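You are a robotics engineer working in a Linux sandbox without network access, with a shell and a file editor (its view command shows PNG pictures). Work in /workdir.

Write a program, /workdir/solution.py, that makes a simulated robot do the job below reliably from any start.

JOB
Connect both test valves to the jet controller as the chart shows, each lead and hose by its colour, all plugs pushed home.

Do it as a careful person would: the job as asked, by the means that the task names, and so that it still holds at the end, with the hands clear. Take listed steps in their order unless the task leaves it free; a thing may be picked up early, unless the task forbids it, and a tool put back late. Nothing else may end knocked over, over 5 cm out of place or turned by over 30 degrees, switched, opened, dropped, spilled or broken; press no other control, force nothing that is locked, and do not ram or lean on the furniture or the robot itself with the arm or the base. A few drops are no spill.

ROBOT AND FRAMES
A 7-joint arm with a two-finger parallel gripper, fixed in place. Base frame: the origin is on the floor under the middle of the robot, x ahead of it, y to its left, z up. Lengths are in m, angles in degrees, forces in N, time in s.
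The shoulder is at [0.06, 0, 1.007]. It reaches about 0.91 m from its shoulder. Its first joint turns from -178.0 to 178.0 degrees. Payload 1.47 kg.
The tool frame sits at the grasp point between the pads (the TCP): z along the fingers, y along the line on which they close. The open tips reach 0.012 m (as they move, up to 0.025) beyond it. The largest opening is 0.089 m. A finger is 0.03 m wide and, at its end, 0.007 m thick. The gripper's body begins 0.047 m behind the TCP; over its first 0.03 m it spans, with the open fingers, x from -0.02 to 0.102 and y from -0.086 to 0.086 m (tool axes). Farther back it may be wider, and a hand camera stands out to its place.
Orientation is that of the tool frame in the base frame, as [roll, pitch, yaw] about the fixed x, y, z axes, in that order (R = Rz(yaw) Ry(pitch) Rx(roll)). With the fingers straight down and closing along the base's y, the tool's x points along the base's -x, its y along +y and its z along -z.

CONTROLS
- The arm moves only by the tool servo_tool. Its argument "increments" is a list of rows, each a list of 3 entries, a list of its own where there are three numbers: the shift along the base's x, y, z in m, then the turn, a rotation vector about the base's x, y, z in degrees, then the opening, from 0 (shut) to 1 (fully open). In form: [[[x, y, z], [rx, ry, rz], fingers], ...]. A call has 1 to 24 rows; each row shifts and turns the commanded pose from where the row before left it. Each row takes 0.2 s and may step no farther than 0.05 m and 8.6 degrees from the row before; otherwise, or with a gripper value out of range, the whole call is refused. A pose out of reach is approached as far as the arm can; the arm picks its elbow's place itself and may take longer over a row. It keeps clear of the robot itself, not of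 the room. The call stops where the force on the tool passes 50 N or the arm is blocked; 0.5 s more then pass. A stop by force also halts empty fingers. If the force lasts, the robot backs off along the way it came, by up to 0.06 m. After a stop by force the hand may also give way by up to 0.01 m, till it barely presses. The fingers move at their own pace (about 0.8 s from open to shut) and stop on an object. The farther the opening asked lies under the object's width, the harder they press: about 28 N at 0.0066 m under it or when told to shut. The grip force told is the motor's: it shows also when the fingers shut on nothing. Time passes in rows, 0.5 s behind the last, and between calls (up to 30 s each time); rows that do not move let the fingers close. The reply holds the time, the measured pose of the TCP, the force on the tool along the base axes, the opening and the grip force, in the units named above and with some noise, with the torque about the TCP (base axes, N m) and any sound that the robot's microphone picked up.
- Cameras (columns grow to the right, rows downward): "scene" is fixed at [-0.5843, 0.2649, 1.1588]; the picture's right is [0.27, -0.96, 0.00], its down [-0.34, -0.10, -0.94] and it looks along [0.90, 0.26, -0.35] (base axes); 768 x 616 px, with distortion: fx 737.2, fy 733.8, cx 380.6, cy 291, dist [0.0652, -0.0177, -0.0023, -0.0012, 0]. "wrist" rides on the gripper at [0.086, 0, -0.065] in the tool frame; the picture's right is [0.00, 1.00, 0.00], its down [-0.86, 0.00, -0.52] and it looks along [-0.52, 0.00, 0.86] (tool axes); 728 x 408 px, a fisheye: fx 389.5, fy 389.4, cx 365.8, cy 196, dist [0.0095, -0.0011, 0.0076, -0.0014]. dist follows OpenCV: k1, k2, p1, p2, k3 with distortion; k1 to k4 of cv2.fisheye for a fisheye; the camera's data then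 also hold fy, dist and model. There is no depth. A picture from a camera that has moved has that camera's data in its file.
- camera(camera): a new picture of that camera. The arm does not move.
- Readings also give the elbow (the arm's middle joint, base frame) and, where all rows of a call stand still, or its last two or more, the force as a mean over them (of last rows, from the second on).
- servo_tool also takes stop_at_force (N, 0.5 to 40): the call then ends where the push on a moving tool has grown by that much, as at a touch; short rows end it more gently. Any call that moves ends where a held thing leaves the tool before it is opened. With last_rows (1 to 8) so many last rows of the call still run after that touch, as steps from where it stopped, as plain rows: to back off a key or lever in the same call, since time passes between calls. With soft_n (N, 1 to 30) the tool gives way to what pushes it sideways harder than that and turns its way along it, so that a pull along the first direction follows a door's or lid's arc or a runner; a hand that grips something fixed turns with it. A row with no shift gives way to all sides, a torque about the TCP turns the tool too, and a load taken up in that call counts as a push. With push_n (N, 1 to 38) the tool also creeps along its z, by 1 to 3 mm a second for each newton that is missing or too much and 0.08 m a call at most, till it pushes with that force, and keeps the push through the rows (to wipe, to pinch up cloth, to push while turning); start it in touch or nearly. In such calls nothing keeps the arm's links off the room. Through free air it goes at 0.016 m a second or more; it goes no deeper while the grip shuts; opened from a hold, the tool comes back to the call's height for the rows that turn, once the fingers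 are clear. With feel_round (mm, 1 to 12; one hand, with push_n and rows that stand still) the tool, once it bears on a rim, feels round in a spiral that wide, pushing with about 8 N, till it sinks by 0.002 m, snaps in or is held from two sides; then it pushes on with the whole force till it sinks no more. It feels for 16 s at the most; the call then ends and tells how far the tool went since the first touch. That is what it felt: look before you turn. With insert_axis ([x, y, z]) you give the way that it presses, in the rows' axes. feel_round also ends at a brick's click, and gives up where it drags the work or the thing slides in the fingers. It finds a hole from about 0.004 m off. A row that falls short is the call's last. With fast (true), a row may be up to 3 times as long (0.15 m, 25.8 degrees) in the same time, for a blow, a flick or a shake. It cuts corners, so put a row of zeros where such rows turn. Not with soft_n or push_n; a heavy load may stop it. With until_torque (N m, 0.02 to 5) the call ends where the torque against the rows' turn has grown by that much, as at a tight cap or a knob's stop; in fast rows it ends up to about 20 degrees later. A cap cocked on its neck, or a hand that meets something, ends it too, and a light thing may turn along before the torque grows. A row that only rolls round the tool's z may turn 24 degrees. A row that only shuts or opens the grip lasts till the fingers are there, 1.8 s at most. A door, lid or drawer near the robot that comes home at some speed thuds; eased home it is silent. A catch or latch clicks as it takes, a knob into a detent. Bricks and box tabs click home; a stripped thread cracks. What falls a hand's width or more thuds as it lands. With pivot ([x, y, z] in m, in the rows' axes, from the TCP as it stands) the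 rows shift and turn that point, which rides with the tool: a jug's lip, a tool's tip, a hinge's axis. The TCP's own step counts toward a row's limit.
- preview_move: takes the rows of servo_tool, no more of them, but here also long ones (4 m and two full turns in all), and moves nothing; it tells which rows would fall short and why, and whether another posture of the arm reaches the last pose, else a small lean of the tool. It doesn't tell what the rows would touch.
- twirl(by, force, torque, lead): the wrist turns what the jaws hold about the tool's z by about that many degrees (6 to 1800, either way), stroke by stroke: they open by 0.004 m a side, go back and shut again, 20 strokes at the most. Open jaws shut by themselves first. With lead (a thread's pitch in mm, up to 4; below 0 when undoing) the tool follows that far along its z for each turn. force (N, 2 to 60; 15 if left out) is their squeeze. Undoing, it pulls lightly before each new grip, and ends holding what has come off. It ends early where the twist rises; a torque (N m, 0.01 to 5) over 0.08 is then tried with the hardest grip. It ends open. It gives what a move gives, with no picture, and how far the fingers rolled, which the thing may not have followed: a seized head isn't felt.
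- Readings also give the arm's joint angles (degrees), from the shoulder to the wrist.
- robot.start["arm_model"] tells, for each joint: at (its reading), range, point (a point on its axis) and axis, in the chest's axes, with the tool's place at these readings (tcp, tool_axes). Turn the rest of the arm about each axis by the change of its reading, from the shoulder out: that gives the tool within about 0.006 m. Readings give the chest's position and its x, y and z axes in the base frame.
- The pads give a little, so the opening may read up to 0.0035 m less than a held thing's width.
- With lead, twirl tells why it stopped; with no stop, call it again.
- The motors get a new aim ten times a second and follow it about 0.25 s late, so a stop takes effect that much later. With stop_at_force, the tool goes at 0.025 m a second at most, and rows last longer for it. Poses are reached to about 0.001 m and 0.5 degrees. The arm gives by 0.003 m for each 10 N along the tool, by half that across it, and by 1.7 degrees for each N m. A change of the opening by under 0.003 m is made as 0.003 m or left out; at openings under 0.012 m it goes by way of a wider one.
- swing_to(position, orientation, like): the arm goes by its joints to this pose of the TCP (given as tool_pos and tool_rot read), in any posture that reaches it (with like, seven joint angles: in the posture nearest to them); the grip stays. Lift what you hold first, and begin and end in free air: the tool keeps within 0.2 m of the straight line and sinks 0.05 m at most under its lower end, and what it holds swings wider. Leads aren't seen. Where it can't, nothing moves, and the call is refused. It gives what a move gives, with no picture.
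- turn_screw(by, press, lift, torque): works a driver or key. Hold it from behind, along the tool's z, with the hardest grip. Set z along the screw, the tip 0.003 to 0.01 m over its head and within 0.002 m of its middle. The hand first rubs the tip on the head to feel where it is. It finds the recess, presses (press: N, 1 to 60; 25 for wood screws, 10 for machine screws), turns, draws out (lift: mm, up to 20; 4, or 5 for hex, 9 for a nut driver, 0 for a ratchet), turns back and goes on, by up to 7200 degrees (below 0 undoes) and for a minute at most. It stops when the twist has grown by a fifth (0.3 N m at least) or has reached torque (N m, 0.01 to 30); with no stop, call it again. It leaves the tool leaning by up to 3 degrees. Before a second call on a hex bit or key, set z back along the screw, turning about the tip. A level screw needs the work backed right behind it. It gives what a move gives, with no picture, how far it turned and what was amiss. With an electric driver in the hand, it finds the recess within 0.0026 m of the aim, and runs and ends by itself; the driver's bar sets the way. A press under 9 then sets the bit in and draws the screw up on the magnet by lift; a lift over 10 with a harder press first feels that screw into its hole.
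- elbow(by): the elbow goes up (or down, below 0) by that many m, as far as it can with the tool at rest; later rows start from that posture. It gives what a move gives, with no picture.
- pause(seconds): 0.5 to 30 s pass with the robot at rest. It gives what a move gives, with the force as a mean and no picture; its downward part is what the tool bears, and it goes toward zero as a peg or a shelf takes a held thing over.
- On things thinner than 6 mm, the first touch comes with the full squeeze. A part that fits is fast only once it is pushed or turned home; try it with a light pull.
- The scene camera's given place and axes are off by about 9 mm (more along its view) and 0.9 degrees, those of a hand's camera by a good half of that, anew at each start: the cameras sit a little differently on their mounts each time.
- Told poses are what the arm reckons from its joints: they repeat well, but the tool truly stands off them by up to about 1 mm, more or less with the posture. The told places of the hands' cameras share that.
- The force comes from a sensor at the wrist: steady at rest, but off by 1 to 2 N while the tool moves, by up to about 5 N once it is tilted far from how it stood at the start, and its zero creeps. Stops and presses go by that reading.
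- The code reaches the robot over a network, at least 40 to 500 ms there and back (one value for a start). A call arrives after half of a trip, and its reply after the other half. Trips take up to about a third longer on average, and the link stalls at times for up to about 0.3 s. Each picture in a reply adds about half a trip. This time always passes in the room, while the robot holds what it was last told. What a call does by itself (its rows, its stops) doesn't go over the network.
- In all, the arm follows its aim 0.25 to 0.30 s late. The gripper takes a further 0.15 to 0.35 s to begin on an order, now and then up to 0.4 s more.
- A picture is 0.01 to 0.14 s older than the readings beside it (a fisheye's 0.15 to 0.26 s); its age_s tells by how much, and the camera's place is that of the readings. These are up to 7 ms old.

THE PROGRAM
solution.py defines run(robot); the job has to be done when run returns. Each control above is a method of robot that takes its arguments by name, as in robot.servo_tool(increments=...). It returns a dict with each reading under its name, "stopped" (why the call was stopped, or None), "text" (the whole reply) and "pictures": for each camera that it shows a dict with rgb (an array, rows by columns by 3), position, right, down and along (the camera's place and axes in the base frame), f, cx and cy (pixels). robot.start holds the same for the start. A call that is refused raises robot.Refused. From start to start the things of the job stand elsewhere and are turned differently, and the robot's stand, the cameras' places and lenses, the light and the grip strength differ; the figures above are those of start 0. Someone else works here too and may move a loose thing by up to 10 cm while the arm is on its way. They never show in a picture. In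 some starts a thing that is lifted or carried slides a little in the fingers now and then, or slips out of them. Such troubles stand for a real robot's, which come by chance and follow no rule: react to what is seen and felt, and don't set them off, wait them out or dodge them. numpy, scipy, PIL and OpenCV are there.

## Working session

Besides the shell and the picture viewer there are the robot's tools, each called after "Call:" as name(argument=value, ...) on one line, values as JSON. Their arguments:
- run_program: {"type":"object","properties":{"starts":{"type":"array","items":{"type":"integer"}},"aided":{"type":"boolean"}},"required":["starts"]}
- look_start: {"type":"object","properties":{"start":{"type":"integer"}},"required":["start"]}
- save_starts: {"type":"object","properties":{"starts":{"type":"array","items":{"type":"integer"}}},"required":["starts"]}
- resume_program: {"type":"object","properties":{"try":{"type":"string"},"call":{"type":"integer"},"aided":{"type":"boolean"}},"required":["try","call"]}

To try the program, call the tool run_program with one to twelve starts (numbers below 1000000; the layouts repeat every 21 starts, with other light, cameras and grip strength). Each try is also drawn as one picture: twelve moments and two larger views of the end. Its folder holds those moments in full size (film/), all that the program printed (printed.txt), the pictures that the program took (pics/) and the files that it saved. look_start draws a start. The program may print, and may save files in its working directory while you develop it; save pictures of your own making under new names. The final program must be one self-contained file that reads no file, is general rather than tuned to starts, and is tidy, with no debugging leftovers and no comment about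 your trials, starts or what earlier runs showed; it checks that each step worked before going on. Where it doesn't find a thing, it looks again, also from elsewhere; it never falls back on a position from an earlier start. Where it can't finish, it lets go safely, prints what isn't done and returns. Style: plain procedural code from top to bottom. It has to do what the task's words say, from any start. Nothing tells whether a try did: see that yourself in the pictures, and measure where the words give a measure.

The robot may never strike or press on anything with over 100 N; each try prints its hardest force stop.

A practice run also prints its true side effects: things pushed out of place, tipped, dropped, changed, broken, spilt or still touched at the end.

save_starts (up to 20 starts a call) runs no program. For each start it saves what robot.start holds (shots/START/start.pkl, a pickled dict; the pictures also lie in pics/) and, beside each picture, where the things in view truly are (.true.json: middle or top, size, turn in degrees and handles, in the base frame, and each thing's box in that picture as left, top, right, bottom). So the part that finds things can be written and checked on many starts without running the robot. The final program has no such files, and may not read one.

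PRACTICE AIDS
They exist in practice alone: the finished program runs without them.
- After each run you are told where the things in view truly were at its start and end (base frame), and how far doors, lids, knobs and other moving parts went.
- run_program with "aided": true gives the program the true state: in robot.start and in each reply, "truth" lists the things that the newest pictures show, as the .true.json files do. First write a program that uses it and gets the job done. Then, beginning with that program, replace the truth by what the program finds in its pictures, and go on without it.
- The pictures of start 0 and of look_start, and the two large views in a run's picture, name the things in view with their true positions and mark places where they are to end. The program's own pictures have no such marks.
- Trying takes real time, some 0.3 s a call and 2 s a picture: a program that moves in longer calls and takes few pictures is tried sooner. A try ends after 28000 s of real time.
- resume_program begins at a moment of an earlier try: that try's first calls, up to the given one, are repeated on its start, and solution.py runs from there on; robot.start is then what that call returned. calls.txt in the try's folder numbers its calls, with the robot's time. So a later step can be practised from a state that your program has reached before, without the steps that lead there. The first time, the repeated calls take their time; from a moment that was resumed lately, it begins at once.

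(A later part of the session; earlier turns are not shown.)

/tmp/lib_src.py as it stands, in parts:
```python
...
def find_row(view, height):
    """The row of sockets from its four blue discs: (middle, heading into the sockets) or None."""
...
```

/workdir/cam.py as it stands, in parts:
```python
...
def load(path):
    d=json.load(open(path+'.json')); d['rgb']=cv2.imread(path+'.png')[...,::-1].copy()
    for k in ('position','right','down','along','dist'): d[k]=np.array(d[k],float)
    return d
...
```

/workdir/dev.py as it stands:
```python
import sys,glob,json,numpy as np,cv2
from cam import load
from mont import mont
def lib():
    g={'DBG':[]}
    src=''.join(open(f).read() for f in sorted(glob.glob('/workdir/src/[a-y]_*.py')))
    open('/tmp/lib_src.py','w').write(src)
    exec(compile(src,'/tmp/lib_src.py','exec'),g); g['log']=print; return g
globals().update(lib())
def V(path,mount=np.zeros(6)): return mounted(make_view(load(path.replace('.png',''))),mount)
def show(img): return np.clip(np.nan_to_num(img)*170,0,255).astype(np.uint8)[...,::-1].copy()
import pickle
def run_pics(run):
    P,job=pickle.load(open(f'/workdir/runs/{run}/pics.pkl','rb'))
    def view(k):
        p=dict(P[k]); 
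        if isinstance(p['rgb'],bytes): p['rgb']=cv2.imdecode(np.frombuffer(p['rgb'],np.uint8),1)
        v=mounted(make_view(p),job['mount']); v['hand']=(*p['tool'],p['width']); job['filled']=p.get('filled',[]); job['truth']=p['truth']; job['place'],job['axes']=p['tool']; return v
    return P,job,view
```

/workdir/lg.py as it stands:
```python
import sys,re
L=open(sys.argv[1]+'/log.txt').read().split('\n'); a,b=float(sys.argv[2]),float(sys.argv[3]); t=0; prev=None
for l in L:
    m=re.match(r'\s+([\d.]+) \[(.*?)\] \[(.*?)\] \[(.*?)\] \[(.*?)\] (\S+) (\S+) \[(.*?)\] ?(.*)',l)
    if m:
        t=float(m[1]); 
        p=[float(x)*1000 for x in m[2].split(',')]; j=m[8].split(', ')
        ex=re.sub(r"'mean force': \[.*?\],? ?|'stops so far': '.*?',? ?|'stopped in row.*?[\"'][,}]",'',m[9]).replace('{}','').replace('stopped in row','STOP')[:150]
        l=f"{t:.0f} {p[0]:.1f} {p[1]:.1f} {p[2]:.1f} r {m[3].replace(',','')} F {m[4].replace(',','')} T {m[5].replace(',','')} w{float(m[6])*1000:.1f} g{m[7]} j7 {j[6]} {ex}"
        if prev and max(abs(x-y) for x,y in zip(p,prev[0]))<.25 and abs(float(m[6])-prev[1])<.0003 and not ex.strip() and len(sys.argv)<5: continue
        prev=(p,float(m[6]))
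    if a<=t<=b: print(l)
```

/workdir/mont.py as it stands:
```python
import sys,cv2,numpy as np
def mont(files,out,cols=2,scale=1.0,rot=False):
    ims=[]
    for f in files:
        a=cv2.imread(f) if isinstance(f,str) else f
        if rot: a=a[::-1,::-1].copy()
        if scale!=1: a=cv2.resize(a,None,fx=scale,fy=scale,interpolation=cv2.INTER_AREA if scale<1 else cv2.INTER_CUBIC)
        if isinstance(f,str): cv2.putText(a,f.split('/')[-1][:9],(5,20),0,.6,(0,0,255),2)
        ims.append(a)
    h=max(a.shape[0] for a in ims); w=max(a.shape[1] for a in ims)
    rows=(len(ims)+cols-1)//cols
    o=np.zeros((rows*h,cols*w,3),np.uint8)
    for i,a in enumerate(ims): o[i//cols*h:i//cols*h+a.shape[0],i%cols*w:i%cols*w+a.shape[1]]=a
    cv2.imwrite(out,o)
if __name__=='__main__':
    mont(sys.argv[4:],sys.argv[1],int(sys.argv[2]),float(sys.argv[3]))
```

```bash
cd /workdir && cat > t12.py <<'E'
from dev import *
import json
for s in range(11):
    v=V(f'runs/004_start{s}/pics/006_wrist.png'); mid,h=find_row(v,.785)
    T=json.load(open(f'shots/{s}/pics/000_scene.true.json'))['things']; o=''
    for col in ('yellow','green','black','blue'):
        P=sorted([t for t in T if col in t['name'] and 'plug' in t['name']],key=lambda t:t['centre'][0])
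        o+=f' | {col[:3]} '+' '.join(f"({(t['centre'][0]-mid[0])*1000:.0f},{(t['centre'][1]-mid[1])*1000:.0f})" for t in P)
    print(s,np.round(mid,3),round(h,1),o)
E
python3 t12.py; python3 lg.py runs/011_start0 0 135 | cut -c1-200
```

```text
0 [0.252 0.581 0.78 ] 90.3  | yel (-185,-37) (203,-34) | gre (-141,-88) (284,-85) | bla (-241,-204) (217,-159) | blu (-377,-67) (119,-47)
1 [0.245 0.582 0.788] 89.9  | yel (-185,-41) (202,-66) | gre (-292,-95) (129,-120) | bla (-160,-132) (291,-63) | blu (-126,-188) (367,-133)
2 [0.258 0.633 0.792] 89.8  | yel (-129,-59) (259,-71) | gre (-317,-115) (107,-114) | bla (-197,-140) (259,-151) | blu (-186,-177) (303,-106)
3 [0.251 0.586 0.78 ] 89.7  | yel (-123,15) (233,-120) | gre (-269,-45) (143,-142) | bla (-134,-134) (319,-63) | blu (-264,-183) (231,-206)
4 [0.258 0.532 0.787] 89.4  | yel (-118,-62) (269,-42) | gre (-238,-84) (186,-89) | bla (-309,-86) (148,-138) | blu (-203,-195) (291,-145)
5 [0.304 0.54  0.785] 90.6  | yel (-162,-48) (226,-53) | gre (-144,-94) (280,-91) | bla (-244,-165) (213,-216) | blu (-136,-184) (357,-128)
6 [0.359 0.584 0.789] 89.8  | yel (-241,-49) (147,-44) | gre (-227,-92) (197,-110) | bla (-355,-105) (104,-137) | blu (-332,-192) (164,-206)
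7 [0.146 0.631 0.798] 89.6  | yel (-207,-45) (181,-32) | gre (-122,-85) (301,-52) | bla (-110,-143) (350,-130) | blu (-274,-193) (222,-176)
8 [0.206 0.538 0.781] 90.8  | yel (-270,-114) (113,-49) | gre (-57,-249) (307,-115) | bla (-153,-149) (307,-159) | blu (-317,-174) (178,-207)
9 [0.153 0.626 0.782] 90.5  | yel (-168,-36) (220,-45) | gre (-227,-79) (196,-100) | bla (-236,-165) (214,-158) | blu (-318,-82) (160,-191)
10 [0.353 0.541 0.788] 90.3  | yel (-131,-43) (256,-65) | gre (-274,-81) (150,-81) | bla (-114,-163) (340,-90) | blu (-339,-207) (156,-180)
0 442.1 294.1 1090.5 r -179.9 -0.1 180.0 F 0.0 0.0 0.0 T 0.0 0.0 0.0 w88.9 g0.2 j7 -142.4  
5 319.3 363.6 1117.3 r 180.0 0.0 -0.1 F -0.2 -0.3 -0.1 T 0.04 -0.03 0.0 w88.9 g0.0 j7 53.2  
8 258.1 398.5 1130.8 r 179.9 0.1 -90.1 F -0.2 -0.4 -0.2 T 0.07 -0.03 -0.01 w88.9 g0.0 j7 151.3  
10 258.3 398.3 1130.5 r 179.9 0.1 -89.9 F -0.1 -0.4 -0.2 T 0.06 -0.01 -0.01 w88.9 g0.1 j7 151.1  
PIC 0 survey
12 445.4 536.4 866.9 r 179.8 21.9 -104.9 F -0.1 0.2 -0.3 T 0.0 -0.04 -0.05 w88.9 g0.0 j7 155.4  
13 445.8 536.2 866.4 r -179.9 22.0 -104.9 F -0.1 0.3 0.3 T -0.06 0.0 -0.01 w88.9 g0.0 j7 155.5  
PIC 1 survey
16 461.9 564.3 887.1 r -176.9 -0.1 -54.8 F 0.0 -0.4 -0.1 T 0.06 0.0 0.0 w88.9 g0.1 j7 116.5  
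17 461.8 564.3 887.4 r -176.8 0.0 -54.9 F 0.1 -0.1 0.0 T 0.02 0.01 0.0 w88.9 g0.1 j7 116.6  
PIC 2 survey
19 281.9 520.7 870.6 r 180.0 24.8 -89.7 F -0.2 -0.1 0.4 T -0.01 -0.01 -0.02 w88.9 g0.1 j7 144.3  
20 282.3 521.1 870.6 r 180.0 24.7 -89.6 F -0.2 0.1 0.1 T -0.02 -0.02 -0.02 w88.9 g0.1 j7 144.2  
PIC 3 survey
23 273.8 563.3 904.8 r 179.9 0.2 -39.8 F 0.7 -0.7 -0.4 T 0.09 0.03 -0.02 w88.9 g0.0 j7 118.5  
24 273.0 562.8 904.9 r 179.9 0.0 -39.8 F -0.2 -0.4 -0.2 T 0.06 -0.03 0.0 w88.9 g0.1 j7 118.7  
PIC 4 survey
26 224.7 564.4 886.2 r 179.9 0.1 -85.0 F -0.6 -0.3 0.3 T 0.03 -0.07 0.0 w88.9 g0.1 j7 166.5  
PIC 5 survey
29 51.5 563.8 887.5 r 180.0 0.2 -75.2 F -0.1 -0.2 0.3 T 0.01 -0.02 0.0 w88.9 g0.1 j7 174.9  
30 50.8 563.8 887.4 r -180.0 0.2 -75.0 F -0.1 -0.2 -0.1 T 0.04 -0.01 0.0 w88.9 g0.1 j7 174.8  
PIC 6 survey
32 82.0 551.7 869.2 r -179.7 19.8 -39.6 F -0.2 -0.2 -0.4 T 0.03 -0.01 -0.01 w88.9 g0.0 j7 119.6  
PIC 7 survey
adjust [ 1.7  2.5 -0.8] [-0.38  0.05  0.18] 90.0 [0.25   0.5838 0.7846 0.2496 0.584  0.7843 0.2495 0.5844 0.7839] rms 0.35 [4, 2, 8, 3, 7, 4, 3]
36 81.0 551.1 968.9 r -180.0 20.0 -39.8 F -0.2 -0.2 -0.5 T 0.04 -0.01 -0.02 w88.9 g0.2 j7 117.7  
39 250.3 393.7 1099.8 r 179.8 -5.9 -90.3 F -0.1 -0.5 0.3 T 0.08 0.01 0.01 w88.9 g0.1 j7 153.9  
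PIC 8 over
FOUND yellow TRIG 1 [(np.float64(0.7), array([5.50e-02, 5.46e-01, 7.46e-01, 1.77e+02, 0.00e+00])), (np.float64(0.69), array([ 0.468,  0.547,  0.746, -0.25 ,  0.   ]))]
44 68.3 574.5 889.9 r 165.6 -11.8 0.1 F -0.4 0.0 0.2 T 0.02 -0.05 0.0 w88.9 g0.2 j7 113.1  
45 68.4 574.1 889.8 r 165.7 -11.8 0.0 F -0.5 -0.1 0.0 T 0.01 -0.06 0.02 w88.9 g0.0 j7 113.2  
PIC 9 close
47 66.7 515.4 859.4 r -165.7 -11.8 -3.9 F -0.6 0.3 0.3 T -0.04 -0.07 -0.03 w88.9 g0.0 j7 129.7  
PIC 10 close
measured yellow 0.95 [ 5.5100e-02  5.4370e-01  7.4580e-01  1.7875e+02 -1.7500e+00] ('err(al,ac,z)', [-0.1, 0.6, -0.8], 'yaw', -2.2, 'tilt', 90, -1.8)
plan (22.5, array([0.0760015 , 0.53754158, 0.76764146]), (np.float64(178.75000000000003), 0, 15))
50 75.3 505.1 888.6 r -165.0 0.1 -1.1 F -0.1 0.0 0.1 T 0.0 -0.01 0.0 w22.4 g0.1 j7 105.8  
55 75.8 531.9 787.4 r -165.0 0.1 -1.1 F -0.1 -0.2 0.2 T 0.02 -0.01 0.0 w22.4 g0.1 j7 124.4  
56 75.8 533.0 786.9 r -164.9 0.1 -1.1 F 0.0 -0.1 0.2 T 0.01 0.0 0.0 w22.4 g0.1 j7 124.5  
59 76.4 535.7 772.4 r -164.6 -0.4 -1.1 F 0.3 -2.7 1.3 T 0.2 -0.01 -0.02 w22.0 g0.1 j7 127.2 STOP 6: the force on the tool changed by as much as was asked; the commanded pos {
grasp [179.   0.  15.] depth -2.6 front [-21.6  -0.3  27.5] rise -1.3
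60 76.2 535.4 772.5 r -164.8 -0.5 -1.5 F -0.1 -1.9 0.5 T 0.12 0.0 0.02 w22.0 g0.1 j7 127.5  
62 75.2 525.4 810.5 r -164.9 -0.1 -1.1 F 0.0 0.0 -0.1 T 0.0 -0.02 0.0 w22.4 g0.1 j7 120.7  
PIC 11 done
64 75.8 504.5 890.3 r -165.4 0.2 -1.5 F 0.2 0.4 0.2 T -0.05 0.01 0.0 w22.4 g0.2 j7 105.2  
68 248.7 393.4 1098.3 r -179.7 -6.0 -89.8 F 0.0 -0.3 0.1 T 0.04 0.01 0.0 w88.9 g0.2 j7 145.0  
PIC 12 over
FOUND yellow VALVE A TRIG [(np.float64(0.7), array([5.4000e-02, 5.4500e-01, 7.4600e-01, 1.7825e+02, 0.0000e+00])), (np.float64(0.68), array([0.468, 0.547, 0.746, 0.   , 0.   ]))]
73 68.2 573.9 889.9 r 165.5 -11.8 0.9 F -0.3 -0.4 0.5 T 0.06 -0.05 0.02 w88.9 g0.1 j7 88.3  
74 67.4 573.4 889.6 r 165.5 -11.7 0.8 F -0.8 -0.3 0.1 T 0.05 -0.1 0.04 w88.9 g0.1 j7 88.4  
PIC 13 close
76 67.0 514.3 859.8 r -165.7 -11.6 -3.7 F 0.1 -0.3 -0.1 T 0.02 0.01 0.02 w88.9 g0.1 j7 104.7  
77 66.6 514.8 859.8 r -165.8 -11.6 -3.6 F -0.3 0.3 0.3 T -0.05 -0.02 0.0 w88.9 g0.1 j7 104.6  
PIC 14 close
measured yellow 0.95 [ 5.4900e-02  5.4380e-01  7.4570e-01  1.7875e+02 -2.0000e+00] ('err(al,ac,z)', [0.1, 0.5, -0.8], 'yaw', -2.2, 'tilt', 90, -2.0)
plan (22.5, array([0.07575179, 0.53763899, 0.76764146]), (np.float64(178.75), 0, 15))
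78 74.3 505.8 889.1 r -164.5 -0.3 -1.3 F -0.1 -0.2 0.0 T 0.04 0.0 0.0 w22.4 g0.1 j7 86.1  
83 75.9 532.6 786.4 r -165.1 0.1 -1.3 F 0.0 0.0 0.1 T 0.01 0.0 0.01 w22.4 g0.1 j7 69.0  
84 75.7 531.8 787.6 r -165.1 0.1 -1.3 F 0.1 -0.1 0.0 T 0.02 0.02 0.01 w22.4 g0.0 j7 69.1  
85 75.9 532.9 786.1 r -165.1 0.1 -1.3 F 0.2 0.0 0.0 T 0.01 0.03 0.01 w22.4 g0.0 j7 68.9  
86 75.2 532.5 787.5 r -165.1 0.1 -1.3 F 0.0 -0.1 0.1 T 0.02 0.0 0.0 w22.4 g0.0 j7 69.1  
88 76.9 535.6 771.5 r -164.8 -0.4 -1.2 F 0.1 0.0 0.1 T -0.01 0.01 0.01 w22.4 g0.1 j7 67.1 STOP 6: the force on the tool changed by as much as was asked; the commanded pos {
grasp [179.   0.  15.] depth -1.8 front [-22.4  -0.7  26.7] rise -1.6
88 75.7 535.8 771.9 r -164.8 -0.3 -1.3 F 1.1 -2.0 0.0 T 0.12 0.06 -0.04 w22.0 g0.0 j7 67.2  
90 75.0 525.2 810.7 r -165.3 0.0 -1.0 F 0.2 -0.2 -0.2 T 0.03 0.01 0.01 w22.4 g0.2 j7 71.2  
92 75.4 525.6 810.3 r -165.3 0.0 -1.1 F 0.0 0.0 0.0 T 0.0 -0.01 0.01 w22.4 g0.1 j7 71.2  
PIC 15 done
93 74.7 505.2 889.2 r -165.0 0.0 -1.0 F 0.2 0.0 0.0 T 0.0 0.03 0.01 w22.4 g0.0 j7 84.4  
97 250.1 394.5 1099.1 r -179.9 -6.1 -90.2 F -0.3 -0.1 -0.2 T 0.02 -0.04 0.03 w88.9 g0.0 j7 158.7  
98 250.3 394.1 1099.2 r -179.9 -6.1 -90.1 F -0.1 -0.4 -0.2 T 0.06 -0.01 0.01 w88.9 g0.1 j7 158.6  
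PIC 16 over
FOUND blue AIR 1 [(np.float64(0.79), array([0.383, 0.535, 0.746, 6.25 , 0.   ])), (np.float64(0.78), array([-1.370e-01,  5.150e-01,  7.460e-01,  1.775e+02,  0.000e+00]))]
103 -123.8 542.5 859.1 r 165.6 -11.4 0.2 F -0.4 -0.3 0.2 T 0.04 -0.05 0.03 w88.9 g0.2 j7 133.8  
104 -123.3 542.4 859.4 r 165.7 -11.4 0.1 F -0.3 -0.3 -0.1 T 0.06 -0.04 0.03 w88.9 g0.1 j7 133.9  
PIC 17 close
105 -124.5 485.2 859.5 r -165.6 -11.7 -3.6 F 0.2 0.2 0.4 T -0.04 0.04 0.02 w88.9 g0.0 j7 157.3  
106 -124.6 485.6 859.5 r -165.7 -11.7 -3.6 F 0.0 0.1 0.4 T -0.03 0.02 0.01 w88.9 g0.1 j7 157.2  
PIC 18 close
measured blue 0.97 [-1.366e-01  5.137e-01  7.469e-01  1.780e+02  7.500e-01] ('err(al,ac,z)', [-0.4, 0.7, -0.3], 'yaw', -2.0, 'tilt', 90, 0.7)
plan (0.0, array([-0.11565105,  0.51294463,  0.7638197 ]), (np.float64(178.0), 0, 0))
108 -116.1 511.7 889.1 r 179.9 0.0 -2.1 F -0.3 -0.3 0.0 T 0.05 -0.02 0.01 w22.0 g0.0 j7 139.0  
113 -115.4 513.4 784.0 r -180.0 -0.1 -2.1 F 0.1 -0.3 0.2 T 0.05 0.02 0.02 w22.0 g0.0 j7 144.2  
114 -115.3 513.5 784.3 r -180.0 -0.1 -2.1 F 0.2 -0.2 0.3 T 0.04 0.03 0.01 w22.0 g0.0 j7 144.2  
114 -116.1 512.2 783.1 r -180.0 -0.1 -2.1 F 0.1 -0.2 0.3 T 0.03 0.01 0.01 w22.0 g0.0 j7 144.4  
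115 -115.3 513.4 784.2 r -180.0 -0.1 -1.6 F 0.1 -0.2 -0.1 T 0.03 0.01 0.0 w22.0 g0.0 j7 143.6  
117 -115.7 512.7 765.2 r -179.6 0.0 -2.1 F -0.1 -0.4 0.5 T 0.02 -0.01 0.01 w22.0 g0.0 j7 145.3 STOP 6: the force on the tool changed by as much as was asked; the commanded pos {
grasp [178.   0.   0.] depth 6.0 front [-21.   -0.1  18.3] rise 0.8
119 -115.7 512.6 765.2 r -179.6 0.0 -2.1 F -0.1 -0.4 0.3 T 0.05 -0.03 0.01 w13.7 g28.0 j7 145.3  
125 -115.8 512.2 889.0 r 179.9 0.3 -2.1 F 0.3 -0.2 -0.3 T 0.03 0.03 0.0 w13.7 g28.1 j7 138.2  
126 -115.9 512.1 888.6 r 179.8 0.3 -2.1 F 0.0 -0.2 -0.3 T 0.04 0.01 0.01 w13.7 g28.1 j7 138.2  
PIC 19 carry
held [-0.021   0.0183  0.7507] ([-21.0, -0.6, 17.6], 90)
```

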